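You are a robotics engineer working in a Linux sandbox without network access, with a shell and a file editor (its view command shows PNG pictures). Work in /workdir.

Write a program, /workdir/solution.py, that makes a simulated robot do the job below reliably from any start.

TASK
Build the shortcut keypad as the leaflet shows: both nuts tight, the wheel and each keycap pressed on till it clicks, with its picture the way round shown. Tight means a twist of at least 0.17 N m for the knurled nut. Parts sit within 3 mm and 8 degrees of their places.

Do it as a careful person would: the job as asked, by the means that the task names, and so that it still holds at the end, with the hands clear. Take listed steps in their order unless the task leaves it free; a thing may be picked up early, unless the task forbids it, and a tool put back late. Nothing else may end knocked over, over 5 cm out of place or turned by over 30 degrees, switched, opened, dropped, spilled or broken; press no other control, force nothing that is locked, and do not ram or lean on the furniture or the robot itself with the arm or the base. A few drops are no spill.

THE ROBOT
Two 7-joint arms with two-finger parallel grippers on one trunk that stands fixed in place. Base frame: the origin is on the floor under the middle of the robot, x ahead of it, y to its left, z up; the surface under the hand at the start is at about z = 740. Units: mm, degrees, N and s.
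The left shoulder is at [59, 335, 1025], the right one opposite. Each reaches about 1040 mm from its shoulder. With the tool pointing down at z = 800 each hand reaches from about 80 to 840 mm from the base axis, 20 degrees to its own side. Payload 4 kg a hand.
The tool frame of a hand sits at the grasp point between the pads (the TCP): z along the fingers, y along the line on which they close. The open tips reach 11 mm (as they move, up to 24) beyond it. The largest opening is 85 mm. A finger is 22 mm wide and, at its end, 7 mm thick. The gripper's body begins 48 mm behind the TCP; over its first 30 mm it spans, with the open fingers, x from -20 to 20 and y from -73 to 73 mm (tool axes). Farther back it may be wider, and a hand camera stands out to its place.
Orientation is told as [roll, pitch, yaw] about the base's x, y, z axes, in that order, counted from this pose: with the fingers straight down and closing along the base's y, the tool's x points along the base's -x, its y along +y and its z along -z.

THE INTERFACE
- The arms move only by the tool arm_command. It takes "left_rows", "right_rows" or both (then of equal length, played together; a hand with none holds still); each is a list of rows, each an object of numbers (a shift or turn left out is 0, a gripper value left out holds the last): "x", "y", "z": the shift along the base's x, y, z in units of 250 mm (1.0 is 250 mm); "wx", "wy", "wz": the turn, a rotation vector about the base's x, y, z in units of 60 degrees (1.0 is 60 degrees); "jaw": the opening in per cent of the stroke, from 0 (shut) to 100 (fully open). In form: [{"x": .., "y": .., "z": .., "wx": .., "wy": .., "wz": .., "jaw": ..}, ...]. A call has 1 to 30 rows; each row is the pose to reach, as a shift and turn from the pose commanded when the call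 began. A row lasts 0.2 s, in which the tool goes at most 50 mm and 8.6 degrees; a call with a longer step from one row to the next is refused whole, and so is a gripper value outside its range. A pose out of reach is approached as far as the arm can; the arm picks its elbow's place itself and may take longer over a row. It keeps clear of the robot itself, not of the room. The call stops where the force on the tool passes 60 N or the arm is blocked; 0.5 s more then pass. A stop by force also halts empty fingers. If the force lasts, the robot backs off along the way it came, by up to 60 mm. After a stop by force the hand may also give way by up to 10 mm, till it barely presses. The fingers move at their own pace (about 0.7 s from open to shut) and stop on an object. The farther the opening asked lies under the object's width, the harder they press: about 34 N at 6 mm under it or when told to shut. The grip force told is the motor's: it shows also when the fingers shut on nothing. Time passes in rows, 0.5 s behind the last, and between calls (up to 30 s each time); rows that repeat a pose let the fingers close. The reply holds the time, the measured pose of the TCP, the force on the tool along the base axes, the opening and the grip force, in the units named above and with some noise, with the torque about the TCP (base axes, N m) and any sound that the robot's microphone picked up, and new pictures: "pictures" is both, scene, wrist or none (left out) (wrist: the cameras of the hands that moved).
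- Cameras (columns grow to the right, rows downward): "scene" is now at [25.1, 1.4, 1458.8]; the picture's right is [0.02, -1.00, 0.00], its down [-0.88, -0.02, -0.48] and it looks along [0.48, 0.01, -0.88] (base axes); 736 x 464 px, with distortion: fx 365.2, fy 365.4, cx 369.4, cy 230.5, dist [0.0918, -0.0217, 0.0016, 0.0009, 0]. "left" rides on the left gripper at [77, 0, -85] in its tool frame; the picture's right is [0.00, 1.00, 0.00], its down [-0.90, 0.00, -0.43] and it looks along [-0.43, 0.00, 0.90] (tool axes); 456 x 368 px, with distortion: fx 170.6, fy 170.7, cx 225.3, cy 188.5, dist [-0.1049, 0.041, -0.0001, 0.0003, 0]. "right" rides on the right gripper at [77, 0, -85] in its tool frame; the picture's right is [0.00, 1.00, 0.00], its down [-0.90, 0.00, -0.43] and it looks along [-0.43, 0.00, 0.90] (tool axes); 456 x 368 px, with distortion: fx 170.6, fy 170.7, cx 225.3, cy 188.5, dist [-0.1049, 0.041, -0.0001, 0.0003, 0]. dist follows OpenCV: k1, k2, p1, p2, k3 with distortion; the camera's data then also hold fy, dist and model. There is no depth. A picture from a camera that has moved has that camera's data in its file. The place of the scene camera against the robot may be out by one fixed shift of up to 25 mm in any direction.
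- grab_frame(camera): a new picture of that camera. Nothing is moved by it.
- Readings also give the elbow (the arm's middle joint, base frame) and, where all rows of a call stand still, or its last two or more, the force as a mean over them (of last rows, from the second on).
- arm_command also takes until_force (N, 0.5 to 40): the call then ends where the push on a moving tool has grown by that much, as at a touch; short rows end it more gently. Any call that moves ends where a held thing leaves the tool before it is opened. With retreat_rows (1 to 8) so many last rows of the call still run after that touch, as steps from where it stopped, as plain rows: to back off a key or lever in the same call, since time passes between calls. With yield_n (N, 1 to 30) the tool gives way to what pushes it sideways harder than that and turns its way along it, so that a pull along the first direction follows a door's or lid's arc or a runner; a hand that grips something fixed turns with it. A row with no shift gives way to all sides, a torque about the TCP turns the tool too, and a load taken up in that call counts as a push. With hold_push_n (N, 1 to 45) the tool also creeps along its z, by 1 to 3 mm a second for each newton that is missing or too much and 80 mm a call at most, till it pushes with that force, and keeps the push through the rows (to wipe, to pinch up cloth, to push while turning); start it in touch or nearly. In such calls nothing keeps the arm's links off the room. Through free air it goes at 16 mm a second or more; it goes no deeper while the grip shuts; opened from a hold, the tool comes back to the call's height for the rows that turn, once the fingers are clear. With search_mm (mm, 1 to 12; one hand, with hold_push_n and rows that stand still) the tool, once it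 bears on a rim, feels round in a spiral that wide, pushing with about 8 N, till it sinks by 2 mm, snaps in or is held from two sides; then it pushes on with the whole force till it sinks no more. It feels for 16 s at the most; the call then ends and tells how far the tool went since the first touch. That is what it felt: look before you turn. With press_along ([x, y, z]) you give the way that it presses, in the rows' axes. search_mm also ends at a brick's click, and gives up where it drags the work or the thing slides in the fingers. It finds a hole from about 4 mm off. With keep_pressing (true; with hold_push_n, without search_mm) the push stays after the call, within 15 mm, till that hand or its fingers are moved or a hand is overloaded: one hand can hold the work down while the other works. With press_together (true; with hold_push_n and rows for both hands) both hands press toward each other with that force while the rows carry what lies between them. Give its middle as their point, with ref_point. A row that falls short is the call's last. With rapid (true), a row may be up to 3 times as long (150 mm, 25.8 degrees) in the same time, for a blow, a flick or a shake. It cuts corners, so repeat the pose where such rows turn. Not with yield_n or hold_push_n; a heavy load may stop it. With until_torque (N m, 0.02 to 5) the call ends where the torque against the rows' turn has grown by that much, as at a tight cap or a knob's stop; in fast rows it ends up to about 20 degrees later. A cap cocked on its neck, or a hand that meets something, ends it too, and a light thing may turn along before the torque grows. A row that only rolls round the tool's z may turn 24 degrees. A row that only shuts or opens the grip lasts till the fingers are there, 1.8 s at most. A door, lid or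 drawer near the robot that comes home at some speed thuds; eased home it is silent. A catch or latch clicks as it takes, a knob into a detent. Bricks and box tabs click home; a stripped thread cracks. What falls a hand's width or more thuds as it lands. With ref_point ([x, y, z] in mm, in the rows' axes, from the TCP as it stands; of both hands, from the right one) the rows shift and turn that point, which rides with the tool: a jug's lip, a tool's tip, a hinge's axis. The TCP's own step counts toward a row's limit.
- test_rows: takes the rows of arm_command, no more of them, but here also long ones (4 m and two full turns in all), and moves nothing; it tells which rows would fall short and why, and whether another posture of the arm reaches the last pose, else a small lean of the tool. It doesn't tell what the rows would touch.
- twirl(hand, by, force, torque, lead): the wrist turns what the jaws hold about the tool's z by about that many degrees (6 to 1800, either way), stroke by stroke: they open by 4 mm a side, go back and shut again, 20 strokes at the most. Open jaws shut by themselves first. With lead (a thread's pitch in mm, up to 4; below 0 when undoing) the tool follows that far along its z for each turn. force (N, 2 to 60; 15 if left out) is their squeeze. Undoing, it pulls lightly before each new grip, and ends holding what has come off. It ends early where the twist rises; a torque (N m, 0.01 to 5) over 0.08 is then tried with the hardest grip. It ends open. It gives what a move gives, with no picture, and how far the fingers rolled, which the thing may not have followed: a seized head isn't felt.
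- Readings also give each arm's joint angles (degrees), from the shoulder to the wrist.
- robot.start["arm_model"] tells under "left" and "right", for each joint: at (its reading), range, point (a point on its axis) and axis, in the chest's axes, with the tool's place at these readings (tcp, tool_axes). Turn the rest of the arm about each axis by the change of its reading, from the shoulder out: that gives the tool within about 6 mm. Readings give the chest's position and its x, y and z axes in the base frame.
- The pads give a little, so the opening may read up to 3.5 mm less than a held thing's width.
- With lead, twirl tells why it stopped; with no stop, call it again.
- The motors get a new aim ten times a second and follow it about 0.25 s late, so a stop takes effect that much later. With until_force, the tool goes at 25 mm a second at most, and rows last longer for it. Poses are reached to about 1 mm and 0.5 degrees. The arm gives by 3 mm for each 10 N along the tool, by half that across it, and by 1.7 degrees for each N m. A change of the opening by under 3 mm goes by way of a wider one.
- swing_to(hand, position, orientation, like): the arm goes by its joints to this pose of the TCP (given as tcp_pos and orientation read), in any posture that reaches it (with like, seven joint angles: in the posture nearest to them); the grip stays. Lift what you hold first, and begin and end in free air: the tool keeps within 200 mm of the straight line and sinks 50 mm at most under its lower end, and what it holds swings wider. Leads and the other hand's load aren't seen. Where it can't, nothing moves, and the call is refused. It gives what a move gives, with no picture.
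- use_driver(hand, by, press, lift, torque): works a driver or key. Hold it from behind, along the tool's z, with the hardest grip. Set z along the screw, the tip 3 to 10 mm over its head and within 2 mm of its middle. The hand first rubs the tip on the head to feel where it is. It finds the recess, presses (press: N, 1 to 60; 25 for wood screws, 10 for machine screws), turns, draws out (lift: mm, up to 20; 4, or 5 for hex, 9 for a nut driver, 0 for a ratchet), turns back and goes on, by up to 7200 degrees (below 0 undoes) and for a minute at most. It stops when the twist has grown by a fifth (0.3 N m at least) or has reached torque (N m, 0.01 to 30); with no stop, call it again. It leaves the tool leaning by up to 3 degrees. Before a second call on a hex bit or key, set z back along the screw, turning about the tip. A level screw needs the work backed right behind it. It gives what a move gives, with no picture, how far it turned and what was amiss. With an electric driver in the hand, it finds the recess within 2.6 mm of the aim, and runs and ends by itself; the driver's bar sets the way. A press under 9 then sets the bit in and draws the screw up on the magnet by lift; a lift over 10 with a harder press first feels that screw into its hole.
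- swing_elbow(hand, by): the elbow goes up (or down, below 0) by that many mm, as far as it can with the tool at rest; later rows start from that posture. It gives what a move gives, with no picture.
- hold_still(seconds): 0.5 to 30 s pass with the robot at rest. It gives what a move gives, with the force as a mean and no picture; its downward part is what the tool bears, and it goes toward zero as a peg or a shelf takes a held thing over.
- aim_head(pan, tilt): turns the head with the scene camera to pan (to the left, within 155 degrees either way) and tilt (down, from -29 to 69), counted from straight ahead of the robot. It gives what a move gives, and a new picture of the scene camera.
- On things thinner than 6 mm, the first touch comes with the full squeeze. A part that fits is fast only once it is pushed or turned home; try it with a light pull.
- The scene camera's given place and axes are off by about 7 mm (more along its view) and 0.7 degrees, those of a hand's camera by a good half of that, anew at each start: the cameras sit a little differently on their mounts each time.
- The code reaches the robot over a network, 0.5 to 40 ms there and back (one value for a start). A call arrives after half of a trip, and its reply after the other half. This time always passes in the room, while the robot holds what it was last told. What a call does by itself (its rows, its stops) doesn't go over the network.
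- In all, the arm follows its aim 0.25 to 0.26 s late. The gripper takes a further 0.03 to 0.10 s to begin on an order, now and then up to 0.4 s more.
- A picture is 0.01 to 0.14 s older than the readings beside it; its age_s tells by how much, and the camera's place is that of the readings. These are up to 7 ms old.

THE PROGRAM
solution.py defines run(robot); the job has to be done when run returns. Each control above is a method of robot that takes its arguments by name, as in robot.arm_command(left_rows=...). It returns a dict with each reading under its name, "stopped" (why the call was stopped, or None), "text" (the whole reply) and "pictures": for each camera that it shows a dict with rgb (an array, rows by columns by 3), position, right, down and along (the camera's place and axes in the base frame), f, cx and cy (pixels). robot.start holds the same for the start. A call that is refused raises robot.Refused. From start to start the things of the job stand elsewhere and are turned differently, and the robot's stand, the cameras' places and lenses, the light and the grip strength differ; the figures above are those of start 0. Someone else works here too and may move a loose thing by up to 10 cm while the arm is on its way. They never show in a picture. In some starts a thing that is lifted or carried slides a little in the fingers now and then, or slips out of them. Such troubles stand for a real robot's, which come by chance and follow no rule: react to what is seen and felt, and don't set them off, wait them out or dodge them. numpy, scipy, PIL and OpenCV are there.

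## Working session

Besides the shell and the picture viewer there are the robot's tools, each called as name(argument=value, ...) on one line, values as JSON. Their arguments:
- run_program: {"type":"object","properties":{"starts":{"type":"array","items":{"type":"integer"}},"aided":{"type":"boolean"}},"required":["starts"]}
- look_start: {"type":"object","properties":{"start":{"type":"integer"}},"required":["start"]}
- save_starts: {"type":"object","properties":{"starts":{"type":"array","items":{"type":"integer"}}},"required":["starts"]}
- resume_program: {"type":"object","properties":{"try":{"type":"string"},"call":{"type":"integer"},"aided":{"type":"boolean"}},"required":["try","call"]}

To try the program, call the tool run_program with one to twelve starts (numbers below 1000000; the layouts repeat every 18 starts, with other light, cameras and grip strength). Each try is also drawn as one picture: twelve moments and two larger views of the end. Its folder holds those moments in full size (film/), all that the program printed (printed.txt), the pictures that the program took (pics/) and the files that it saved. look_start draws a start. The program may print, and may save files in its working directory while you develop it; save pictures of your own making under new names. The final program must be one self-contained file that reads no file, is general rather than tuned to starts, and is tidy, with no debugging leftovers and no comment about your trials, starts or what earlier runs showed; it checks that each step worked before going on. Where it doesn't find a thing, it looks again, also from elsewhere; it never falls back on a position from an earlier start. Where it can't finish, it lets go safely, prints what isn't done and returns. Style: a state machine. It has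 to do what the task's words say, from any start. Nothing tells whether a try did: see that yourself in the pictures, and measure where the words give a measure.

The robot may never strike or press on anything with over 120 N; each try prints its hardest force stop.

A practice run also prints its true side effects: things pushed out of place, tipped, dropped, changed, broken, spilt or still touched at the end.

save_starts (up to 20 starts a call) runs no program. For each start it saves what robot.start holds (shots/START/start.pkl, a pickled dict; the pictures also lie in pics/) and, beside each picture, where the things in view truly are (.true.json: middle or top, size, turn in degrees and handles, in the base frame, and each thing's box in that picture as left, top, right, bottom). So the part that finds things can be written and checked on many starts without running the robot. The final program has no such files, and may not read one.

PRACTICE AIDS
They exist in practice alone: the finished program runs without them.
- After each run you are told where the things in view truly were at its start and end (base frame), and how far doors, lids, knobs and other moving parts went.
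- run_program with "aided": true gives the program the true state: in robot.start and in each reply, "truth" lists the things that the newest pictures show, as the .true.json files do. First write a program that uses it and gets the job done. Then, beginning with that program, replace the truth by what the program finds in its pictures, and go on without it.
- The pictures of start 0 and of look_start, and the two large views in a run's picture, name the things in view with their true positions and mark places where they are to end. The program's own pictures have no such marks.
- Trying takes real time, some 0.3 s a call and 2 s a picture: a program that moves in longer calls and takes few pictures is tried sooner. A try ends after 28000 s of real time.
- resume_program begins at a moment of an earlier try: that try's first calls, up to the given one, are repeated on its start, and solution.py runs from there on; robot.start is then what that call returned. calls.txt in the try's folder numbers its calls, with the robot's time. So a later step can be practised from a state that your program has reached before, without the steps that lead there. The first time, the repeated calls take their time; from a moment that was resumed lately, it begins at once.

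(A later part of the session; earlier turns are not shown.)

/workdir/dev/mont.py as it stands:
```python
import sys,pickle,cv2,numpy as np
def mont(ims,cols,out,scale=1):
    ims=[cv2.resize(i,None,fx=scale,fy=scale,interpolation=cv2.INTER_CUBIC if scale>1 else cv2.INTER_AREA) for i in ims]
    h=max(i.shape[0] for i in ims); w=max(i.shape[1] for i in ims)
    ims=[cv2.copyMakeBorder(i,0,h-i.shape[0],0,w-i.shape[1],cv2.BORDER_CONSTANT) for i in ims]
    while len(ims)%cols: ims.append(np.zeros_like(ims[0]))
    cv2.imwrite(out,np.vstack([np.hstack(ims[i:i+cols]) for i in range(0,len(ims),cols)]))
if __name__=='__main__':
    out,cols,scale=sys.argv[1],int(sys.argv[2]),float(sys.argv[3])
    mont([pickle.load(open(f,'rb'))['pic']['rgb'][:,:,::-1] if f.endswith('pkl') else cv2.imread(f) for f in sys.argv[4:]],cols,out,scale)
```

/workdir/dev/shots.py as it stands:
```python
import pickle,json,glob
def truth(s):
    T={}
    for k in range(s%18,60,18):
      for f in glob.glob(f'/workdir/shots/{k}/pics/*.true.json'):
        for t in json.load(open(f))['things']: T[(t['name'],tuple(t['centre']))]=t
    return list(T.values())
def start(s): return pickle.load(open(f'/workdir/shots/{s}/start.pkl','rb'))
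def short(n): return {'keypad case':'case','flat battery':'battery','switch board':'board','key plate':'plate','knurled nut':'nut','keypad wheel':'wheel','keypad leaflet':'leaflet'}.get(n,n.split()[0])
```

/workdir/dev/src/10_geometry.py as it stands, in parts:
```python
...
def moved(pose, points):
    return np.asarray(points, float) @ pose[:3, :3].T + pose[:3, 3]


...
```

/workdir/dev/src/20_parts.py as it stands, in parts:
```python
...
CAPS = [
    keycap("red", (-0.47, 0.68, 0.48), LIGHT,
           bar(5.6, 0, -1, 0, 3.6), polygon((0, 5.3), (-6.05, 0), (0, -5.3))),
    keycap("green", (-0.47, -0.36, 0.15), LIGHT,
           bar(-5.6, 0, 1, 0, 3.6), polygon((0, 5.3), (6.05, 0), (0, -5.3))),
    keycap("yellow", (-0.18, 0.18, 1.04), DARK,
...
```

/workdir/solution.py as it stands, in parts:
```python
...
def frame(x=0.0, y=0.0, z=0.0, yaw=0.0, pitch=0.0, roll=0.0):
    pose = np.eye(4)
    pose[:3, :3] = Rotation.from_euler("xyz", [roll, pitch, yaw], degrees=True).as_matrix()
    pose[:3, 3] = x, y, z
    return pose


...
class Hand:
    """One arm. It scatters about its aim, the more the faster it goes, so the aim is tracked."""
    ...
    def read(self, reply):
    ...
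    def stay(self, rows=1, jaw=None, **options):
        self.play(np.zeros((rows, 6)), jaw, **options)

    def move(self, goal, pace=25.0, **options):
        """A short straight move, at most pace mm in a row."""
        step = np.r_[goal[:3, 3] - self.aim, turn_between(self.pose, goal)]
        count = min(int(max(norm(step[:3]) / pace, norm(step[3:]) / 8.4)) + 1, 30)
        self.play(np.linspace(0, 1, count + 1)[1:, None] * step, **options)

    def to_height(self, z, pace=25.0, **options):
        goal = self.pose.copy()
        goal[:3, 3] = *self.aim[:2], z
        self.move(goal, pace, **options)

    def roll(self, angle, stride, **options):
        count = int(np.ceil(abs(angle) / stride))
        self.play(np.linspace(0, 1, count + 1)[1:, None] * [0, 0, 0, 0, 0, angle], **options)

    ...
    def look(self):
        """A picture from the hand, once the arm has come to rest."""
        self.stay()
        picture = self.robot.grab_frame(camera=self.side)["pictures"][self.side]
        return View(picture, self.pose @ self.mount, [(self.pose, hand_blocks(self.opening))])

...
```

```bash
cd /workdir; cat dev/src/40_survey.py dev/src/50_hand.py; cat dev/exp.py; cat dev/data.py
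```

```text
# ---------------------------------------------------------------- the table from above

FIELD = frame(480, -20)         # the middle of what is searched, and its half length and width
FIELD_SIZE = (330, 560)


class Survey:
    """What the head camera shows: the bare table, the leaflet, the larger parts, small spots."""

    def __init__(self, view, wanted):
        """Wanted maps each larger part that is to be found to the height at which it lies."""
        self.view = view
        self.points = moved(FIELD, lattice(*FIELD_SIZE, 2))
        self.tint = tints(view.colours(self.points))
        self.leaflet = self.find_leaflet()
        view.screens = [(pose, [block(0, 0, 436, 313, -20, 5)]) for pose, _ in self.leaflet]
        smooth, self.table = self.find_table()
        self.parts = {}
        for kind, height in wanted.items():
            score, pose = self.find_part(kind, height)
            if score > 0.6:
                self.parts[kind] = pose
                length, width, top = kind.size
                view.screens.append((level(pose, 0), [
                    block(0, 0, length + 10, width + 10, -1, height + min(top, 19)),
                    block(0, 0, length, width - 10, -1, 48 if height else 0)]))
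        self.open = self.table & view.sees(self.points)
        self.bare = self.open & smooth
        self.margin = distance_transform_edt(self.open, 2)
        self.spots = self.find_spots()

    def find_leaflet(self):
        """The leaflet as a list of solids, empty if it is not seen."""
        found = match(self.view, LEAFLET, frame(720), (200, 300), 4, np.arange(-120, -59, 2))
        fits = [refine(self.view, LEAFLET, pose @ frame(x)) for _, pose in found[:3]
                for x in (-36, -18, 0, 18, 36)]
        quality, pose = max(fits, key=lambda fit: fit[0], default=(0, None))
        return [(pose @ SHEET, [block(0, 0, 420, 297, -20, 0)])] if quality > 0.3 else []

    def find_table(self):
        """Masks of what is grey and smooth, and of the table top with all that lies on it."""
        tint = gaussian_filter(self.tint, (1.2, 1.2, 0))
        middle = norm(self.points[..., :2] - [450, 0], axis=2) < 180
        grey = norm((tint - np.median(tint[middle], 0))[..., 1:], axis=2) < 0.12
        even = norm(np.dstack(np.gradient(tint, axis=(0, 1))), axis=2) < 0.032
        smooth = binary_opening(grey & even & self.view.sees(self.points), np.ones((5, 5)))
        patches = label(smooth)[0]
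        main = patches == 1 + np.bincount(patches[middle], minlength=2)[1:].argmax()
        if main.sum() < 5000:
            raise Setback("the table is not seen")
        outline = cv2.convexHull(np.argwhere(main)[:, ::-1])
        return smooth, cv2.fillConvexPoly(np.zeros(main.shape, np.uint8), outline, 1) > 0

    def find_part(self, kind, height):
        step, stride = (4, 6) if kind.long else (2.5, 12)
        found = match(self.view, kind, FIELD @ frame(z=height), FIELD_SIZE, step,
                      np.arange(0, kind.period, stride))
        found = [pose for _, pose in found if self.value(self.table, pose[:3, 3])]
        fits = [fit for pose in found[:3] for fit in match(self.view, kind, pose, 6, 1.5, range(-5, 6))]
        return max(fits, key=lambda fit: fit[0], default=(0, None))

    def find_spots(self):
        """(pose, tint) of everything small that stands out from the table around it."""
        weight = self.bare[..., None] + 1e-4
        ground = gaussian_filter(self.tint * weight, (7, 7, 0)) / gaussian_filter(weight, (7, 7, 0))
        relief = (self.tint - ground) * self.open[..., None]
        strength = gaussian_filter(norm(relief * [1.7, 1, 1], axis=2), 3)
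        colour = gaussian_filter(relief, (2.5, 2.5, 0))
        eye = self.view.pose[:3, 3]
        middles = self.points + (eye - self.points) * 8 / eye[2]
        return [(frame(*middles[i][:2]), colour[i]) for i in peaks(strength, 17, 0.17)
                if self.margin[i] > 9]

    def value(self, layer, points):
        """What a map of the table holds at these points."""
        index = np.rint((points[..., :2] - self.points[0, 0, :2]) / 2).astype(int)
        index = index.clip(0, np.array(layer.shape) - 1)
        return layer[index[..., 0], index[..., 1]]


# ---------------------------------------------------------------- the arms

MOUNT = frame(-77, 0, 85, yaw=90, roll=154.55)
TRAVEL = 92.0       # TCP height at which fingers and load clear the finished keypad
REACH = 712.0       # from the shoulder, seen from above, with the fingers pointing down


def overhang(opening):
    """How far the fingertips reach beyond the TCP."""
    return float(np.interp(opening, [0, 22, 35, 48, 58, 72, 85],
                           [24.0, 23.9, 23.0, 21.3, 19.3, 15.6, 10.8]))


def hand_blocks(opening):
    """What the gripper hides from its own camera."""
    blocks = [block(0, 0, 50, 150, 45, 80)]
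    for side in (-1, 1):
        blocks += [block(0, side * (opening / 2 + 8), 24, 15, -overhang(opening) - 1, 20),
                   block(0, side * (opening / 2 + 24), 40, 50, 32 - overhang(opening), 50)]
    return blocks


def hand_balls(opening):
    """Balls that enclose the fingers, the gripper, its camera and the wrist."""
    tip = -overhang(opening)
    balls = [(0, 0, z, 46) for z in range(95, 340, 30)]
    balls += [(-77, y, 98, 26) for y in (-35, 0, 35)]
    for side in (-1, 1):
        balls += [(0, side * 48, z, 26) for z in (52, 72)]
        for x in (-7, 0, 7):
            balls += [(x, side * (opening / 2 + r), tip + z, r)
                      for z, r in ((4, 4), (11, 4), (19, 5), (28, 6), (38, 8), (50, 14))]
    return np.array(balls, float)


class Hand:
    """One arm. It scatters about its aim, the more the faster it goes, so the aim is tracked."""

    def __init__(self, robot, side):
        self.robot, self.side = robot, side
        self.sign = 1 if side == "left" else -1
        self.shoulder = frame(59, 335 * self.sign)
        self.rest = frame(400, 420 * self.sign, 280, 80 * self.sign)
        self.mount, self.calibrated = MOUNT, False
        self.read(robot.start)
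        self.aim, self.doubt = self.pose[:3, 3].copy(), 1.0

    def read(self, reply):
        x, y, z = reply[self.side + "_tcp_pos"]
        roll, pitch, yaw = reply[self.side + "_orientation"]
        self.pose = frame(x, y, z - TABLE, yaw, pitch, roll)
        rough = self.neutral(self.pose) - self.sign * reply[self.side + "_joint angles"][6]
        self.yaw = rough + wrap(yaw - rough)
        self.opening = reply[self.side + "_grip_width"]
        self.push = reply[self.side + "_force"][2]
        self.twist = reply[self.side + "_ft_torque"][2]
        self.stopped = bool(reply["stopped"])
        self.clicked = any(line.startswith("heard") and ("snap" in line or "click" in line)
                           for line in reply["text"].splitlines())

    def neutral(self, pose):
        """The yaw at which the last joint is in the middle of its range at this place."""
        x, y = pose[:2, 3] - self.shoulder[:2, 3]
        return np.degrees(np.arctan2(y, x)) + 165 * self.sign

    def wound(self, pose):
        """How far the last joint is from the middle of its range in this pose."""
        return wrap(heading(pose) - self.neutral(pose))

    def play(self, steps, jaw=None, **options):
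        """Runs rows given as (shift in mm, rotation vector in degrees); jaw is in mm."""
        steps = np.array(steps, float)
        rows = [dict(zip(("x", "y", "z", "wx", "wy", "wz"), step))
                for step in (steps / [250, 250, 250, 60, 60, 60]).tolist()]
        if jaw is not None:
            rows[0]["jaw"] = float(np.clip(jaw / 0.85, 0, 100))
        self.read(self.robot.arm_command(**{self.side + "_rows": rows}, **options))

        self.aim = self.aim + steps[-1, :3]
        miss = self.pose[:3, 3] - self.aim
        stride = norm(np.diff(steps[:, :3], axis=0, prepend=0), axis=1)
        scatter = 0.45 + min(stride[-1], 5 if "until_force" in options else 50) / 18
        if self.stopped or "hold_push_n" in options or norm(miss) > 3 + 4 * scatter:
            self.aim, self.doubt = self.aim + miss, scatter ** 2
        elif stride[-1] > 0.3:
            gain = self.doubt / (self.doubt + scatter ** 2)
            self.aim, self.doubt = self.aim + gain * miss, (1 - gain) * self.doubt + 0.005

    def stay(self, rows=1, jaw=None, **options):
        self.play(np.zeros((rows, 6)), jaw, **options)

    def move(self, goal, pace=25.0, **options):
        """A short straight move, at most pace mm in a row."""
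        step = np.r_[goal[:3, 3] - self.aim, turn_between(self.pose, goal)]
        count = min(int(max(norm(step[:3]) / pace, norm(step[3:]) / 8.4)) + 1, 30)
        self.play(np.linspace(0, 1, count + 1)[1:, None] * step, **options)

    def to_height(self, z, pace=25.0, **options):
        goal = self.pose.copy()
        goal[:3, 3] = *self.aim[:2], z
        self.move(goal, pace, **options)

    def roll(self, angle, stride, **options):
        count = int(np.ceil(abs(angle) / stride))
        self.play(np.linspace(0, 1, count + 1)[1:, None] * [0, 0, 0, 0, 0, angle], **options)

    def course(self, corners, pivot):
        """Stations (x, y, z, yaw) from here by way of corners; the wrist rolls at number pivot."""
        places = [self.aim] + [pose[:3, 3] for pose in corners]
        yaw = self.neutral(corners[-1]) + self.wound(corners[-1])
        marks = [np.r_[place, self.yaw] for place in places[:pivot + 1]]
        marks += [np.r_[place, yaw] for place in places[pivot:]]
        stations = marks[:1]
        for a, b in zip(marks, marks[1:]):
            count = int(np.ceil(max(norm(b[:3] - a[:3]) / 48, abs(b[3] - a[3]) / 23)))
            stations += list(np.linspace(a, b, count + 1)[1:])
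        return np.array(stations)

    def follow(self, stations, jaw=None):
        for first in range(0, len(stations) - 1, 30):
            steps = stations[first + 1:first + 31] - stations[first]
            self.play(np.insert(steps, [3, 3], 0, axis=1), jaw)
            if self.stopped:
                raise Setback(f"the {self.side} hand was stopped on its way")
        if norm(self.pose[:3, 3] - stations[-1, :3]) > 14 or abs(self.yaw - stations[-1, 3]) > 4:
            raise Setback(f"the {self.side} hand fell short of its goal")

    def look(self):
        """A picture from the hand, once the arm has come to rest."""
        self.stay()
        picture = self.robot.grab_frame(camera=self.side)["pictures"][self.side]
        return View(picture, self.pose @ self.mount, [(self.pose, hand_blocks(self.opening))])

class Spy:
    def __init__(s,r): s.r=r; s.start=r.start; s.Refused=r.Refused
    def __getattr__(s,n):
        def f(**k): s.last=getattr(s.r,n)(**k); return s.last
        return f
def run(robot):
    robot=Spy(robot)
    np.set_printoptions(precision=1,suppress=True,linewidth=200)
    log=open('log.txt','w',1)
    robot.start=robot.hold_still(seconds=.5)
    h=Hand(robot,'left'); h.look()
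    def say(t): print(t,h.pose[:3,3],'yaw %.0f'%h.yaw,'F',h.push,'M',h.twist,h.stopped,[(t['name'][:3],t['centre'][:2],t['yaw']) for t in robot.last['truth'] if t['name']=='keypad case' or 'nut' in t['name'] and t['centre'][2]>760],file=log)
    for push in (4,7):
        h.stay(1,32); h.roll(200-h.yaw,23); h.to_height(24+36,2)
        n=[t for t in robot.last['truth'] if 'nut' in t['name'] and t['centre'][2]>760][0]
        h.move(frame(*n['centre'][:2],24+34,200),2); h.stay(1,0); say('grip')
        h.stay(5,hold_push_n=push); say('push')
        for k in range(12):
            h.roll(-6,3,hold_push_n=push); say('step')
        r=robot.hold_still(seconds=1); print(r['text'][:500],file=log) if push==4 else 0
import sys,glob,pickle,warnings
sys.path.insert(0,'/workdir/dev')
from mont import mont
exec(''.join(open(f).read() for f in sorted(glob.glob('/workdir/dev/src/*.py'))))
np.set_printoptions(precision=2,suppress=True,linewidth=200)
from shots import short
def things(tr): return [(short(t['name']),frame(*t['centre'][:2],t['foot_top_z'][0]-740,t['yaw'])) for t in tr]
def camera_told(pic):
    u,_,v=np.linalg.svd(np.c_[pic['right'],pic['down'],pic['along']]); m=frame(*(np.array(pic['position'])-[0,0,740])); m[:3,:3]=u@v; return m
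def loadv(f,mount=None):
    q=pickle.load(open(f,'rb'))
    if 'pose' in q:
        v=View(q['pic'],q['pose']@(q.get('mount',MOUNT) if mount is None else mount[q['side']]),[(q['pose'],hand_blocks(q['opening']))])
    else: v=View(q['pic'],camera_told(q['pic']))
    v.q=q; v.things=things(q.get('truth') or []); v.f=f
    return v
def nearest(v,k):
    c=[p for n,p in v.things if n==k]
    return min(c,key=lambda p:apart(p,v.q['pose']@frame(-30))) if c else None
def bgr(a): return np.ascontiguousarray(a.clip(0,255).astype(np.uint8)[:,:,::-1])
def up(a): return a[::-1,::-1]
RUNS=sorted(glob.glob('/workdir/runs/01[12]_start*'),key=lambda s:int(s.split('start')[1]))
KINDS={k.name.split()[0]:k for k in [CASE,BATTERY,BOARD,PLATE,NUT,WHEEL]+CAPS}
def draw(v,kind,pose,sc=3,pad=14):
    im=cv2.resize(bgr(v.rgb),None,fx=sc,fy=sc,interpolation=cv2.INTER_CUBIC)
    P=Edges(v,kind,pose,1.5).points if kind.rims else box_rim(0,0,15,15,12.6)[:,:3]
    uv=v.pixels(moved(pose,P))
    for p in uv: cv2.circle(im,tuple(int(round(a)) for a in (p+.5)*sc-.5),1,(0,0,255),-1)
    lo=np.maximum((uv.min(0)-pad)*sc,0).astype(int); hi=((uv.max(0)+pad)*sc).astype(int)
    return im[lo[1]:hi[1],lo[0]:hi[0]]
```

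View /workdir/start0/pics/000_scene.png

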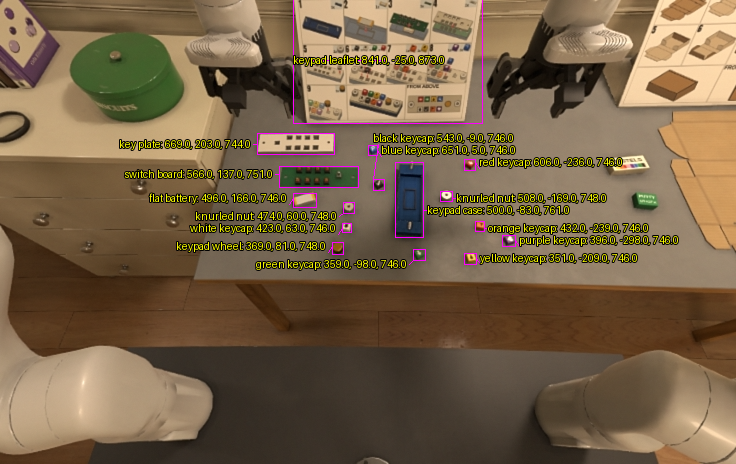

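```bash
cd /workdir; ls dev/old runs/010_start0 runs/010_start0/* | head -80; cat dev/shots.py; python3 -c "
import sys; sys.path.insert(0,'dev')
from shots import *
import json
print(json.dumps(truth(0))[:2500])
"; cat dev/tcal.py; nproc
```

```text
runs/010_start0/calls.txt
runs/010_start0/film.png
runs/010_start0/n0.pkl
runs/010_start0/n1.pkl
runs/010_start0/n2.pkl
runs/010_start0/n3.pkl
runs/010_start0/printed.txt
runs/010_start0/solution.py

dev/old:
base.py
exp_head.py
t.py
t2.py
t3.py
t4.py

runs/010_start0:
calls.txt
film
film.png
n0.pkl
n1.pkl
n2.pkl
n3.pkl
pics
printed.txt
solution.py

runs/010_start0/film:
00_185s.png
01_216s.png
02_216s.png
03_229s.png
04_242s.png
05_242s.png
06_258s.png
07_258s.png
08_272s.png
09_287s.png
10_287s.png
11_294s.png

runs/010_start0/pics:
138_left.json
138_left.png
161_left.json
161_left.png
165_left.json
165_left.png
167_left.json
167_left.png
import pickle,json,glob
def truth(s):
    T={}
    for k in range(s%18,60,18):
      for f in glob.glob(f'/workdir/shots/{k}/pics/*.true.json'):
        for t in json.load(open(f))['things']: T[(t['name'],tuple(t['centre']))]=t
    return list(T.values())
def start(s): return pickle.load(open(f'/workdir/shots/{s}/start.pkl','rb'))
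def short(n): return {'keypad case':'case','flat battery':'battery','switch board':'board','key plate':'plate','knurled nut':'nut','keypad wheel':'wheel','keypad leaflet':'leaflet'}.get(n,n.split()[0])
[{"name": "keypad case", "centre": [500.0, -83.0, 761.0], "size": [190.0, 58.0, 42.0], "yaw": -4.0, "tilt": 0, "foot_top_z": [740.0, 782.0], "box": [52, 88, 119, 194]}, {"name": "flat battery", "centre": [496.0, 166.0, 746.0], "size": [50.0, 22.0, 12.0], "yaw": 110.0, "tilt": 0, "foot_top_z": [740.0, 752.0], "box": [205, 133, 235, 153]}, {"name": "switch board", "centre": [566.0, 137.0, 751.0], "size": [190.0, 58.0, 22.0], "yaw": -89.0, "tilt": 0, "foot_top_z": [740.0, 762.0], "box": [157, 163, 253, 191]}, {"name": "key plate", "centre": [669.0, 203.0, 744.0], "size": [190.0, 58.0, 8.0], "yaw": 92.0, "tilt": 0, "foot_top_z": [740.0, 748.0], "box": [194, 207, 280, 231]}, {"name": "knurled nut", "centre": [474.0, 60.0, 748.0], "size": [23.0, 23.0, 16.0], "yaw": -157.0, "tilt": 0, "foot_top_z": [740.0, 756.0], "box": [153, 124, 168, 138]}, {"name": "knurled nut", "centre": [508.0, -169.0, 748.0], "size": [23.0, 23.0, 16.0], "yaw": -50.0, "tilt": 0, "foot_top_z": [740.0, 756.0], "box": [40, 146, 59, 159]}, {"name": "red keycap", "centre": [606.0, -236.0, 746.0], "size": [18.0, 18.0, 12.0], "yaw": 51.0, "tilt": 0, "foot_top_z": [740.0, 752.0], "box": [35, 190, 50, 201]}, {"name": "green keycap", "centre": [359.0, -98.0, 746.0], "size": [18.0, 18.0, 12.0], "yaw": -152.0, "tilt": 0, "foot_top_z": [740.0, 752.0], "box": [36, 43, 64, 68]}, {"name": "yellow keycap", "centre": [351.0, -209.0, 746.0], "size": [18.0, 18.0, 12.0], "yaw": -79.0, "tilt": 0, "foot_top_z": [740.0, 752.0], "box": [-93, 9, -29, 48]}, {"name": "blue keycap", "centre": [651.0, 5.0, 746.0], "size": [18.0, 18.0,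 12.0], "yaw": -149.0, "tilt": 0, "foot_top_z": [740.0, 752.0], "box": [144, 207, 156, 218]}, {"name": "white keycap", "centre": [423.0, 63.0, 746.0], "size": [18.0, 18.0, 12.0], "yaw": 81.0, "tilt": 0, "foot_top_z": [740.0, 752.0], "box": [153, 94, 166, 108]}, {"name": "black keycap", "centre": [543.0, -9.0, 746.0], "size": [18.0, 18.0, 12.0], "yaw": -55.0, "tilt": 0, "foot_top_z": [740.0, 752.0], "box": [126, 161, 140, 175]}, {"name": "orange keycap", "centre": [432.0, -239.0, 746.0], "size": [18.0, 18.0, 12.0], "yaw": 169.0, "tilt": 0, "foot_top_z": [740.0, 752.0], "box": [-39, 95, -4, 113]}, {"name": "purple keycap", "centre": [396.0, -298.0, 746.0], "size": [18.0, 18.0, 12.0], "yaw": -163.0, "tilt": 0, "foot_top_z": [740.0, 752.0], "box": [-162, 42, -84, 78]}, {"name": "keypad wheel", "centre": [369.0, 81.0, 748.0], "size": [22.0, 22.0, 17.0], "yaw": 106.0, "tilt": 0, "foot_top_z": [7
from data import *
import time
M={}
for r in RUNS:
    M[r]={}
    V=[loadv(f) for f in sorted(glob.glob(r+'/v??_cal_*.pkl'))]
    for s in('left','right'):
        t=time.time()
        W=[v for v in V if v.q['side']==s]; k=W[0].q['tag'][4:]; kind=dict(case=CASE,plate=PLATE)[k]
        tp=nearest(W[0],k)
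        S=[(v,find(v,kind,tp@frame(15,-10,0,5),50,20,('x','y','z','yaw'),(-7,0,7))) for v in W]
        n=sum(p is not None for v,p in S); S=[x for x in S if x[1] is not None]
        if n<2: print(r,s,'FAIL'); M[r][s]=MOUNT; continue
        c,p,q=mount_correction(S,kind); M[r][s]=MOUNT@c
        print(r[-7:],s[0],k,n,c[:3,3],turn_between(np.eye(4),c),'err',p[:2,3]-tp[:2,3],round(wrap(heading(p)-heading(tp),180),2),'q',round(q,2),'t',round(time.time()-t,1))
pickle.dump(M,open('mounts.pkl','wb'))
2
```

```bash
cd /workdir/dev; cat > exp.py <<'EOF'

class Spy:
    def __init__(s,r): s.r=r; s.start=r.start; s.Refused=r.Refused
    def __getattr__(s,n):
        def f(**k): s.last=getattr(s.r,n)(**k); return s.last
        return f
def run(robot):
    robot=Spy(robot)
    np.set_printoptions(precision=1,suppress=True,linewidth=200)
    log=open('log.txt','w',1)
    robot.start=robot.hold_still(seconds=.5)
    h=Hand(robot,'left'); h.look()
    def say(t): print(t,h.pose[:3,3],'yaw %.0f'%h.yaw,'F',h.push,'M',h.twist,h.stopped,[(t['name'][:3],t['centre'],t['yaw']) for t in robot.last['truth'] if t['name']=='keypad case' or 'nut' in t['name'] and t['centre'][2]>760],file=log)
    say('begin')
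    print([t for t in robot.last['truth'] if 'nut' in t['name']],file=log)
    h.stay(1,32); h.roll(200-h.yaw,23); h.to_height(24+36,2)
    n=[t for t in robot.last['truth'] if 'nut' in t['name'] and t['centre'][2]>760][0]
    h.move(frame(*n['centre'][:2],24+34,200),2); h.stay(1,0); say('grip')
    h.stay(5,hold_push_n=5); say('push')
    r=robot.twirl(hand='left',by=180,force=60,torque=0.25,lead=1); h.read(r); print(r['text'],file=log); say('twirl')
    h.look(); say('after')
    r=robot.twirl(hand='left',by=180,force=60,torque=0.25,lead=4); h.read(r); print(r['text'],file=log); say('twirl')
    h.look(); say('after')
EOF
cat src/*.py exp.py > ../solution.py
```

```text
(no output)
```

resume_program(try="runs/010_start0", call=112, aided=true)

```text
start 0: the program ran to its end; ended at 305 s after 15 calls; force stops 0; side effects: kp nut1 on the floor; kp key yellow on the floor; picture: runs/016_start0/film.png
truly, at the start (base frame, mm): keypad case middle [500.0, -83.0, 761.0], turned -4.0 degrees; flat battery middle [496.0, 166.0, 746.0], turned 110.0 degrees; switch board middle [566.0, 137.0, 751.0], turned -89.0 degrees; key plate middle [669.0, 203.0, 744.0], turned 92.0 degrees; knurled nut middle [474.0, 60.0, 748.0], turned -157.0 degrees; knurled nut middle [508.0, -169.0, 748.0], turned -50.0 degrees; red keycap middle [606.0, -236.0, 746.0], turned 51.0 degrees; green keycap middle [359.0, -98.0, 746.0], turned -152.0 degrees; yellow keycap middle [351.0, -209.0, 746.0], turned -79.0 degrees; blue keycap middle [651.0, 5.0, 746.0], turned -149.0 degrees; white keycap middle [423.0, 63.0, 746.0], turned 81.0 degrees; black keycap middle [543.0, -9.0, 746.0], turned -55.0 degrees; orange keycap middle [432.0, -239.0, 746.0],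 turned 169.0 degrees; purple keycap middle [396.0, -298.0, 746.0], turned -163.0 degrees; keypad wheel middle [369.0, 81.0, 748.0], turned 106.0 degrees; keypad leaflet middle [841.0, -25.0, 873.0], turned -89.0 degrees
truly, at the end (base frame, mm): keypad case middle [344.0, -33.0, 760.0], turned 144.0 degrees; switch board middle [344.0, -32.0, 769.0], turned 144.0 degrees; key plate middle [344.0, -33.0, 764.0], turned 144.0 degrees; knurled nut middle [411.0, -82.0, 777.0], turned -40.0 degrees; red keycap middle [606.0, -236.0, 746.0], turned 51.0 degrees; green keycap middle [374.0, -3.0, 746.0], turned 143.0 degrees; blue keycap middle [651.0, 5.0, 746.0], turned -149.0 degrees; white keycap middle [423.0, 63.0, 746.0], turned 81.0 degrees; black keycap middle [543.0, -9.0, 746.0], turned -55.0 degrees; orange keycap middle [360.0, -258.0, 746.0], turned -120.0 degrees; purple keycap middle [396.0, -298.0, 746.0], turned -163.0 degrees; keypad wheel middle [369.0, 81.0, 748.0], turned 106.0 degrees; putty eraser middle [498.0, -610.0, 749.0], turned -98.0 degrees; pastels middle [598.0, -600.0, 750.0], turned -84.0 degrees; keypad leaflet middle [841.0, -25.0, 873.0], turned -89.0 degrees
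```

```bash
cd /workdir; cat runs/016_start0/log.txt
```

```text
begin [416.  -75.3  55.3] yaw 6 F -0.7 M 0.02 False [('key', [498.0, -83.0, 762.0], -5.0), ('knu', [415.0, -75.0, 778.0], -115.0)]
[{'name': 'knurled nut', 'centre': [415.0, -75.0, 778.0], 'size': [23.0, 23.0, 16.0], 'yaw': -115.0, 'tilt': 0, 'foot_top_z': [770.0, 786.0]}, {'name': 'knurled nut', 'centre': [508.0, -169.0, 748.0], 'size': [23.0, 23.0, 16.0], 'yaw': -50.0, 'tilt': 0, 'foot_top_z': [740.0, 756.0]}]
grip [415.2 -75.2  57.1] yaw 200 F 0.6 M 0.01 False [('key', [497.0, -83.0, 761.0], -5.0), ('knu', [415.0, -75.0, 777.0], -115.0)]
push [415.2 -75.2  57.1] yaw 200 F 6.3 M -0.03 False [('key', [497.0, -83.0, 761.0], -5.0), ('knu', [415.0, -75.0, 777.0], -115.0)]
time_s: 273.1
left_tcp_pos: [417.0, -74.3, 797.5]
left_orientation: [-0.3, -0.3, 20.0]
left_force: [0.3, 0.8, 0.5]
left_mean force: [-0.02, -0.03, -0.27]
left_ft_torque: [-0.02, -0.01, 0.0]
left_grip_width: 34.3
left_grasp_force: 0.1
left_joint angles: [36.6, 48.3, -21.0, 85.2, 20.7, 50.0, 95.6]
left_elbow: [315.6, 148.2, 1306.8]
right_tcp_pos: [399.2, -419.5, 1048.8]
right_orientation: [0.1, 0.1, -30.0]
right_force: [-0.5, -0.7, 1.1]
right_mean force: [-0.01, -0.01, 0.06]
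right_ft_torque: [0.01, -0.01, -0.01]
right_grip_width: 85.2
right_grasp_force: 0.0
right_joint angles: [-64.6, 14.2, -61.3, 97.6, 12.7, 75.8, 150.9]
right_elbow: [92.9, -421.3, 1435.4]
chest position: [0.1, 0.0, 1024.7]
chest axes: [[1.0, 0.0, 0.0], [0.0, 1.0, 0.0], [0.0, 0.0, 1.0]]
head pan, tilt: [1.0, 61.3]
fingers rolled: 180.0
strokes: 2
twirl [417.  -74.3  57.5] yaw 20 F 0.5 M 0.0 False [('key', [434.0, -155.0, 761.0], -81.0), ('knu', [421.0, -73.0, 777.0], 97.0)]
after [417.  -74.3  57.6] yaw 20 F 0.0 M 0.02 False [('key', [434.0, -155.0, 761.0], -81.0), ('knu', [421.0, -73.0, 777.0], 97.0)]
time_s: 304.3
left_tcp_pos: [416.0, -73.7, 797.9]
left_orientation: [0.0, 0.3, 62.2]
left_force: [0.0, 0.9, -0.8]
left_mean force: [-0.15, 0.18, 0.0]
left_ft_torque: [-0.02, -0.05, -0.01]
left_grip_width: 34.3
left_grasp_force: 0.0
left_joint angles: [39.5, 47.4, -15.3, 85.2, 14.6, 49.2, 58.2]
left_elbow: [302.8, 140.1, 1310.4]
right_tcp_pos: [399.2, -419.5, 1048.9]
right_orientation: [0.1, 0.1, -30.0]
right_force: [-0.1, -0.4, -0.1]
right_mean force: [-0.21, -0.11, 0.04]
right_ft_torque: [-0.01, -0.02, -0.03]
right_grip_width: 85.2
right_grasp_force: 0.0
right_joint angles: [-64.6, 14.2, -61.3, 97.6, 12.7, 75.8, 151.0]
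right_elbow: [92.9, -421.3, 1435.4]
chest position: [0.1, 0.0, 1024.7]
chest axes: [[1.0, 0.0, 0.0], [0.0, 1.0, 0.0], [0.0, 0.0, 1.0]]
head pan, tilt: [1.0, 61.3]
heard: thud, thud, thud
fingers rolled: 162.0
strokes: 4
stopped: the twist at the wrist rose to the torque asked for
twirl [416.  -73.7  57.9] yaw 62 F -0.8 M -0.01 True [('key', [344.0, -33.0, 760.0], 144.0), ('knu', [411.0, -82.0, 777.0], -40.0)]
after [416.  -73.7  57.9] yaw 62 F 0.8 M -0.02 False [('key', [344.0, -33.0, 760.0], 144.0), ('knu', [411.0, -82.0, 777.0], -40.0)]
```

```bash
cd /workdir/dev; cat > exp.py <<'EOF'

class Spy:
    def __init__(s,r): s.r=r; s.start=r.start; s.Refused=r.Refused
    def __getattr__(s,n):
        def f(**k): s.last=getattr(s.r,n)(**k); return s.last
        return f
def run(robot):
    robot=Spy(robot)
    np.set_printoptions(precision=1,suppress=True,linewidth=200)
    log=open('log.txt','w',1)
    robot.start=robot.hold_still(seconds=.5)
    h=Hand(robot,'left'); h.look()
    def say(t): print(t,robot.last['time_s'],h.pose[:3,3],'yaw %.1f'%h.yaw,'F',h.push,'M',h.twist,robot.last['left_grasp_force'],robot.last['stopped'],[(t['name'][:3],t['centre'],t['yaw']) for t in robot.last['truth'] if t['name']=='keypad case' or 'nut' in t['name'] and t['centre'][2]>760],file=log)
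    h.stay(1,32); h.roll(200-h.yaw,23); h.to_height(24+36,2)
    n=[t for t in robot.last['truth'] if 'nut' in t['name'] and t['centre'][2]>760][0]
    h.move(frame(*n['centre'][:2],24+33,200),2); h.stay(1,0); say('grip')
    for tq in (.1,.15,.2,.24,.28,.32):
        h.stay(3,hold_push_n=5); say('push')
        h.roll(-36,3,hold_push_n=5,until_torque=tq); say('roll %.2f'%tq)
        if tq==.2: print(robot.last['text'][-200:],file=log)
        h.stay(4); say('rest')
    h.stay(1,32); h.to_height(24+33,2); h.stay(1,0); say('grip')
    for tq in (.1,.14,.17,.2,.23):
        h.stay(3,hold_push_n=5); say('push')
        h.roll(6,1,hold_push_n=5,until_torque=tq); say('undo %.2f'%tq)
        h.stay(1,32); h.to_height(24+33,2); h.stay(1,0); say('grip')
EOF
cat src/*.py exp.py > ../solution.py
```

```text
(no output)
```

resume_program(try="runs/010_start0", call=112, aided=true)

```text
start 0: the program ran to its end; ended at 316 s after 54 calls; force stops 0; side effects: kp nut0 is still touched; picture: runs/017_start0/film.png
truly, at the start (base frame, mm): keypad case middle [500.0, -83.0, 761.0], turned -4.0 degrees; flat battery middle [496.0, 166.0, 746.0], turned 110.0 degrees; switch board middle [566.0, 137.0, 751.0], turned -89.0 degrees; key plate middle [669.0, 203.0, 744.0], turned 92.0 degrees; knurled nut middle [474.0, 60.0, 748.0], turned -157.0 degrees; knurled nut middle [508.0, -169.0, 748.0], turned -50.0 degrees; red keycap middle [606.0, -236.0, 746.0], turned 51.0 degrees; green keycap middle [359.0, -98.0, 746.0], turned -152.0 degrees; yellow keycap middle [351.0, -209.0, 746.0], turned -79.0 degrees; blue keycap middle [651.0, 5.0, 746.0], turned -149.0 degrees; white keycap middle [423.0, 63.0, 746.0], turned 81.0 degrees; black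 keycap middle [543.0, -9.0, 746.0], turned -55.0 degrees; orange keycap middle [432.0, -239.0, 746.0], turned 169.0 degrees; purple keycap middle [396.0, -298.0, 746.0], turned -163.0 degrees; keypad wheel middle [369.0, 81.0, 748.0], turned 106.0 degrees; keypad leaflet middle [841.0, -25.0, 873.0], turned -89.0 degrees
truly, at the end (base frame, mm): keypad case middle [497.0, -83.0, 761.0], turned -5.0 degrees; switch board middle [498.0, -83.0, 770.0], turned -5.0 degrees; key plate middle [498.0, -83.0, 765.0], turned -5.0 degrees; knurled nut middle [415.0, -75.0, 777.0], turned 177.0 degrees; knurled nut middle [508.0, -169.0, 748.0], turned -50.0 degrees; red keycap middle [606.0, -236.0, 746.0], turned 51.0 degrees; green keycap middle [359.0, -98.0, 746.0], turned -152.0 degrees; yellow keycap middle [351.0, -209.0, 746.0], turned -79.0 degrees; blue keycap middle [651.0, 5.0, 746.0], turned -149.0 degrees; white keycap middle [423.0, 63.0, 746.0], turned 81.0 degrees; black keycap middle [543.0, -9.0, 746.0], turned -55.0 degrees; orange keycap middle [432.0, -239.0, 746.0], turned 169.0 degrees; purple keycap middle [396.0, -298.0, 746.0], turned -163.0 degrees; keypad wheel middle [369.0, 81.0, 748.0], turned 106.0 degrees; putty eraser middle [498.0, -610.0, 749.0], turned -98.0 degrees; pastels middle [598.0, -600.0, 750.0], turned -84.0 degrees
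```

```bash
cd /workdir; cat runs/017_start0/log.txt
```

```text
grip 262.7 [414.8 -75.1  56.2] yaw 200.0 F 0.9 M 0.01 33.8 None [('key', [497.0, -83.0, 761.0], -5.0), ('knu', [415.0, -75.0, 777.0], -115.0)]
push 263.8 [414.8 -75.1  56.2] yaw 200.0 F 5.7 M 0.02 33.8 None [('key', [497.0, -83.0, 761.0], -5.0), ('knu', [415.0, -75.0, 777.0], -115.0)]
roll 0.10 268.0 [414.8 -75.2  56.1] yaw 164.2 F 6.1 M 0.03 34.0 None [('key', [497.0, -83.0, 761.0], -5.0), ('knu', [415.0, -75.0, 777.0], -151.0)]
rest 269.3 [414.8 -75.2  56.1] yaw 164.2 F 5.5 M 0.04 33.5 None [('key', [497.0, -83.0, 761.0], -5.0), ('knu', [415.0, -75.0, 777.0], -151.0)]
push 270.4 [414.8 -75.3  56.2] yaw 164.2 F 5.9 M 0.02 33.4 None [('key', [497.0, -83.0, 761.0], -5.0), ('knu', [415.0, -75.0, 777.0], -151.0)]
roll 0.15 273.4 [414.8 -75.3  56.2] yaw 145.3 F 0.4 M -0.09 33.9 stopped in row 7 (left hand): the torque grew by the amount asked; the commanded pose is now the measured one [('key', [497.0, -83.0, 761.0], -5.0), ('knu', [415.0, -75.0, 777.0], -170.0)]
rest 274.8 [414.8 -75.3  56.2] yaw 145.4 F -0.5 M -0.01 33.8 None [('key', [497.0, -83.0, 761.0], -5.0), ('knu', [415.0, -75.0, 777.0], -170.0)]
push 275.9 [414.8 -75.3  56.2] yaw 145.5 F 6.2 M -0.02 33.4 None [('key', [497.0, -83.0, 761.0], -5.0), ('knu', [415.0, -75.0, 777.0], -170.0)]
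roll 0.20 276.9 [414.9 -75.3  56.2] yaw 142.1 F 0.5 M -0.11 33.7 stopped in row 3 (left hand): the torque grew by the amount asked; the commanded pose is now the measured one [('key', [497.0, -83.0, 761.0], -5.0), ('knu', [415.0, -75.0, 777.0], -172.0)]
hest axes: [[1.0, 0.0, 0.0], [0.0, 1.0, 0.0], [0.0, 0.0, 1.0]]
head pan, tilt: [1.0, 61.3]
stopped in row 3 (left hand): the torque grew by the amount asked; the commanded pose is now the measured one
rest 278.3 [414.9 -75.3  56.2] yaw 142.2 F 0.1 M -0.05 33.9 None [('key', [497.0, -83.0, 761.0], -5.0), ('knu', [415.0, -75.0, 777.0], -172.0)]
push 279.4 [414.9 -75.3  56.2] yaw 142.2 F 4.8 M -0.02 33.7 None [('key', [497.0, -83.0, 761.0], -5.0), ('knu', [415.0, -75.0, 777.0], -172.0)]
roll 0.24 280.5 [415.  -75.6  56.1] yaw 137.2 F 1.3 M -0.14 33.8 stopped in row 3 (left hand): the torque grew by the amount asked; the commanded pose is now the measured one [('key', [497.0, -83.0, 761.0], -5.0), ('knu', [415.0, -75.0, 777.0], -177.0)]
rest 281.9 [415.  -75.6  56.1] yaw 137.5 F 0.7 M -0.07 34.0 None [('key', [497.0, -83.0, 761.0], -5.0), ('knu', [415.0, -75.0, 777.0], -177.0)]
push 283.0 [415.  -75.6  56.1] yaw 137.5 F 5.6 M -0.04 33.9 None [('key', [497.0, -83.0, 761.0], -5.0), ('knu', [415.0, -75.0, 777.0], -177.0)]
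roll 0.28 284.1 [415.2 -75.7  56.1] yaw 132.5 F -0.2 M -0.11 34.3 stopped in row 3 (left hand): the torque grew by the amount asked; the commanded pose is now the measured one [('key', [497.0, -83.0, 761.0], -5.0), ('knu', [415.0, -75.0, 777.0], 179.0)]
rest 285.4 [415.1 -75.7  56.1] yaw 132.6 F 1.6 M -0.05 33.6 None [('key', [497.0, -83.0, 761.0], -5.0), ('knu', [415.0, -75.0, 777.0], 179.0)]
push 286.6 [415.1 -75.7  56. ] yaw 132.6 F 4.8 M 0.01 33.2 None [('key', [497.0, -83.0, 761.0], -5.0), ('knu', [415.0, -75.0, 777.0], 179.0)]
roll 0.32 287.7 [415.2 -76.2  55.8] yaw 128.0 F 0.6 M -0.13 34.0 stopped in row 3 (left hand): the torque grew by the amount asked; the commanded pose is now the measured one [('key', [497.0, -83.0, 761.0], -5.0), ('knu', [415.0, -75.0, 777.0], 176.0)]
rest 289.0 [415.2 -76.2  55.8] yaw 128.2 F 1.2 M -0.07 33.8 None [('key', [497.0, -83.0, 761.0], -5.0), ('knu', [415.0, -75.0, 777.0], 176.0)]
grip 291.8 [415.4 -76.2  56.4] yaw 128.2 F 0.3 M -0.01 33.8 None [('key', [497.0, -83.0, 761.0], -5.0), ('knu', [415.0, -75.0, 777.0], 176.0)]
push 293.0 [415.4 -76.2  56.4] yaw 128.2 F 3.8 M 0.09 34.2 None [('key', [497.0, -83.0, 761.0], -5.0), ('knu', [415.0, -75.0, 777.0], 176.0)]
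undo 0.10 293.9 [415.5 -76.2  56.3] yaw 129.1 F 0.3 M 0.12 34.0 stopped in row 3 (left hand): the torque grew by the amount asked; the commanded pose is now the measured one [('key', [497.0, -83.0, 761.0], -5.0), ('knu', [415.0, -75.0, 777.0], 176.0)]
grip 296.5 [415.4 -76.1  57.5] yaw 128.8 F 0.0 M 0.04 33.8 None [('key', [497.0, -83.0, 761.0], -5.0), ('knu', [415.0, -75.0, 777.0], 176.0)]
push 297.6 [415.4 -76.1  57.5] yaw 128.8 F 6.6 M 0.03 33.6 None [('key', [497.0, -83.0, 761.0], -5.0), ('knu', [415.0, -75.0, 777.0], 176.0)]
undo 0.14 298.6 [415.6 -76.3  57.5] yaw 129.8 F 1.4 M 0.13 34.0 stopped in row 3 (left hand): the torque grew by the amount asked; the commanded pose is now the measured one [('key', [497.0, -83.0, 761.0], -5.0), ('knu', [415.0, -75.0, 777.0], 176.0)]
grip 301.4 [415.4 -76.   56.1] yaw 129.8 F 0.6 M -0.08 34.3 None [('key', [497.0, -83.0, 761.0], -5.0), ('knu', [415.0, -75.0, 777.0], 176.0)]
push 302.6 [415.4 -76.   56.1] yaw 129.8 F 5.2 M 0.07 33.5 None [('key', [497.0, -83.0, 761.0], -5.0), ('knu', [415.0, -75.0, 777.0], 176.0)]
undo 0.17 303.6 [415.5 -76.2  56.1] yaw 130.6 F 0.5 M 0.15 34.1 stopped in row 3 (left hand): the torque grew by the amount asked; the commanded pose is now the measured one [('key', [497.0, -83.0, 761.0], -5.0), ('knu', [415.0, -75.0, 777.0], 176.0)]
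grip 306.4 [415.6 -76.2  57.6] yaw 130.6 F 0.3 M 0.0 34.1 None [('key', [497.0, -83.0, 761.0], -5.0), ('knu', [415.0, -75.0, 777.0], 176.0)]
push 307.6 [415.6 -76.2  57.6] yaw 130.6 F 5.9 M -0.03 33.9 None [('key', [497.0, -83.0, 761.0], -5.0), ('knu', [415.0, -75.0, 777.0], 176.0)]
undo 0.20 308.7 [415.8 -76.4  57.6] yaw 132.2 F 0.3 M 0.07 34.0 stopped in row 3 (left hand): the torque grew by the amount asked; the commanded pose is now the measured one [('key', [497.0, -83.0, 761.0], -5.0), ('knu', [415.0, -75.0, 777.0], 176.0)]
grip 311.3 [415.7 -76.1  56.4] yaw 132.2 F -0.1 M 0.04 33.7 None [('key', [497.0, -83.0, 761.0], -5.0), ('knu', [415.0, -75.0, 777.0], 176.0)]
push 312.4 [415.7 -76.2  56.4] yaw 132.2 F 6.6 M -0.04 33.7 None [('key', [497.0, -83.0, 761.0], -5.0), ('knu', [415.0, -75.0, 777.0], 176.0)]
undo 0.23 313.6 [415.9 -76.5  56.4] yaw 133.8 F 0.3 M 0.02 34.4 stopped in row 3 (left hand): the torque grew by the amount asked; the commanded pose is now the measured one [('key', [497.0, -83.0, 761.0], -5.0), ('knu', [415.0, -75.0, 777.0], 176.0)]
grip 316.4 [415.2 -76.3  56.3] yaw 133.8 F 0.4 M 0.04 34.0 None [('key', [497.0, -83.0, 761.0], -5.0), ('knu', [415.0, -75.0, 777.0], 177.0)]
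```

```bash
cd /workdir/dev; cat tsurvey.py; cat > tlay.py <<'EOF'
from data import *
from shots import truth,start
ims=[]
def px(p): return (int((520-p[1])*.45),int((860-p[0])*.45))
for s in range(18):
    im=np.full((320,500,3),255,np.uint8)
    for sg in (1,-1): cv2.circle(im,px((59,335*sg)),int(712*.45),(200,200,200),1)
    for t in truth(s):
        n=short(t['name']); P=frame(*t['centre'][:2],0,t['yaw']); l,w=t['size'][:2]
        c=moved(P,[[l/2,w/2,0],[-l/2,w/2,0],[-l/2,-w/2,0],[l/2,-w/2,0]])
        col=dict(case=(255,0,0),board=(0,150,0),plate=(90,90,90),leaflet=(0,0,255),nut=(200,0,200)).get(n,(0,0,0))
        cv2.polylines(im,[np.array([px(p) for p in c])],True,col,1)
        if n in [k.name.split()[0] for k in CAPS]:
            c=moved(P,[[0,22,0],[0,-22,0]]); cv2.line(im,px(c[0]),px(c[1]),(0,140,255),1)
    cv2.putText(im,str(s),(5,20),0,.6,(0,0,0),1); cv2.rectangle(im,(0,0),(499,319),(0,0,0),1)
    ims.append(im)
ims+= [ims[0]*0+255]*2
cv2.imwrite('/workdir/tmp/lay.png',np.vstack([np.hstack(ims[i:i+4]) for i in range(0,20,4)]))
EOF
python3 tlay.py
```

```text
from data import *
import time,re
from shots import start,truth
V=[loadv(r+'/scene.pkl') for r in RUNS]
if len(sys.argv)>1:
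  V=[]
  for s in [0,10,12,14]+list(range(18,28)):
    p=start(s)['pictures']['scene']; v=View(p,camera_told(p)); v.things=things(truth(s)); v.f='shot%d'%s; V.append(v)
ims=[];F={}
for v in V:
    t=time.time(); S=Survey(v,{CASE:0,BOARD:0,PLATE:0,BATTERY:0}); t=time.time()-t
    T=dict(sorted(v.things+[t for t in things(truth(int(re.findall(r"(?:start|shot)(\d+)",v.f)[0]))) if t[0]=="leaflet"],key=lambda t:t[1][1,3])); o=[]
    off=np.mean([(p-T[k.name])[:2,3] for k,p in S.parts.items()],0)
    for k,p in S.parts.items(): o.append('%s %s %d'%(k.name[0],((p-T[k.name])[:2,3]-off).round(),wrap(heading(p)-heading(T[k.name]),k.period)))
    if 'leaflet' in T and S.leaflet: l=S.leaflet[0][0]@inv(SHEET); o.append('L %s %.1f'%(((l-T['leaflet']@frame(y=-96))[:2,3]-off).round(),heading(l)-heading(T['leaflet'])))
    for n,p in v.things:
        if n in KINDS and KINDS[n].size[0]<30:
            q,c=min(S.spots,key=lambda s:norm((s[0]-p)[:2,3]-off))
            if norm((q-p)[:2,3]-off)>28: o.append('MISS '+n)
            else: F.setdefault(n,[]).append(c)
    print(v.f[-17:],len(S.leaflet),len(S.spots),round(t,1),*o)
    im=bgr(v.colours(S.points)); im[S.table==0]//=3; im[...,0][(S.bare==0)&(S.table>0)]|=128
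    for p,c in S.spots: i=((p[:2,3]-S.points[0,0,:2])/2).astype(int); cv2.circle(im,(int(i[1]),int(i[0])),9,(0,255,255))
    ims.append(up(im))

mont(ims,4,'../tmp/a.png',.8)
```

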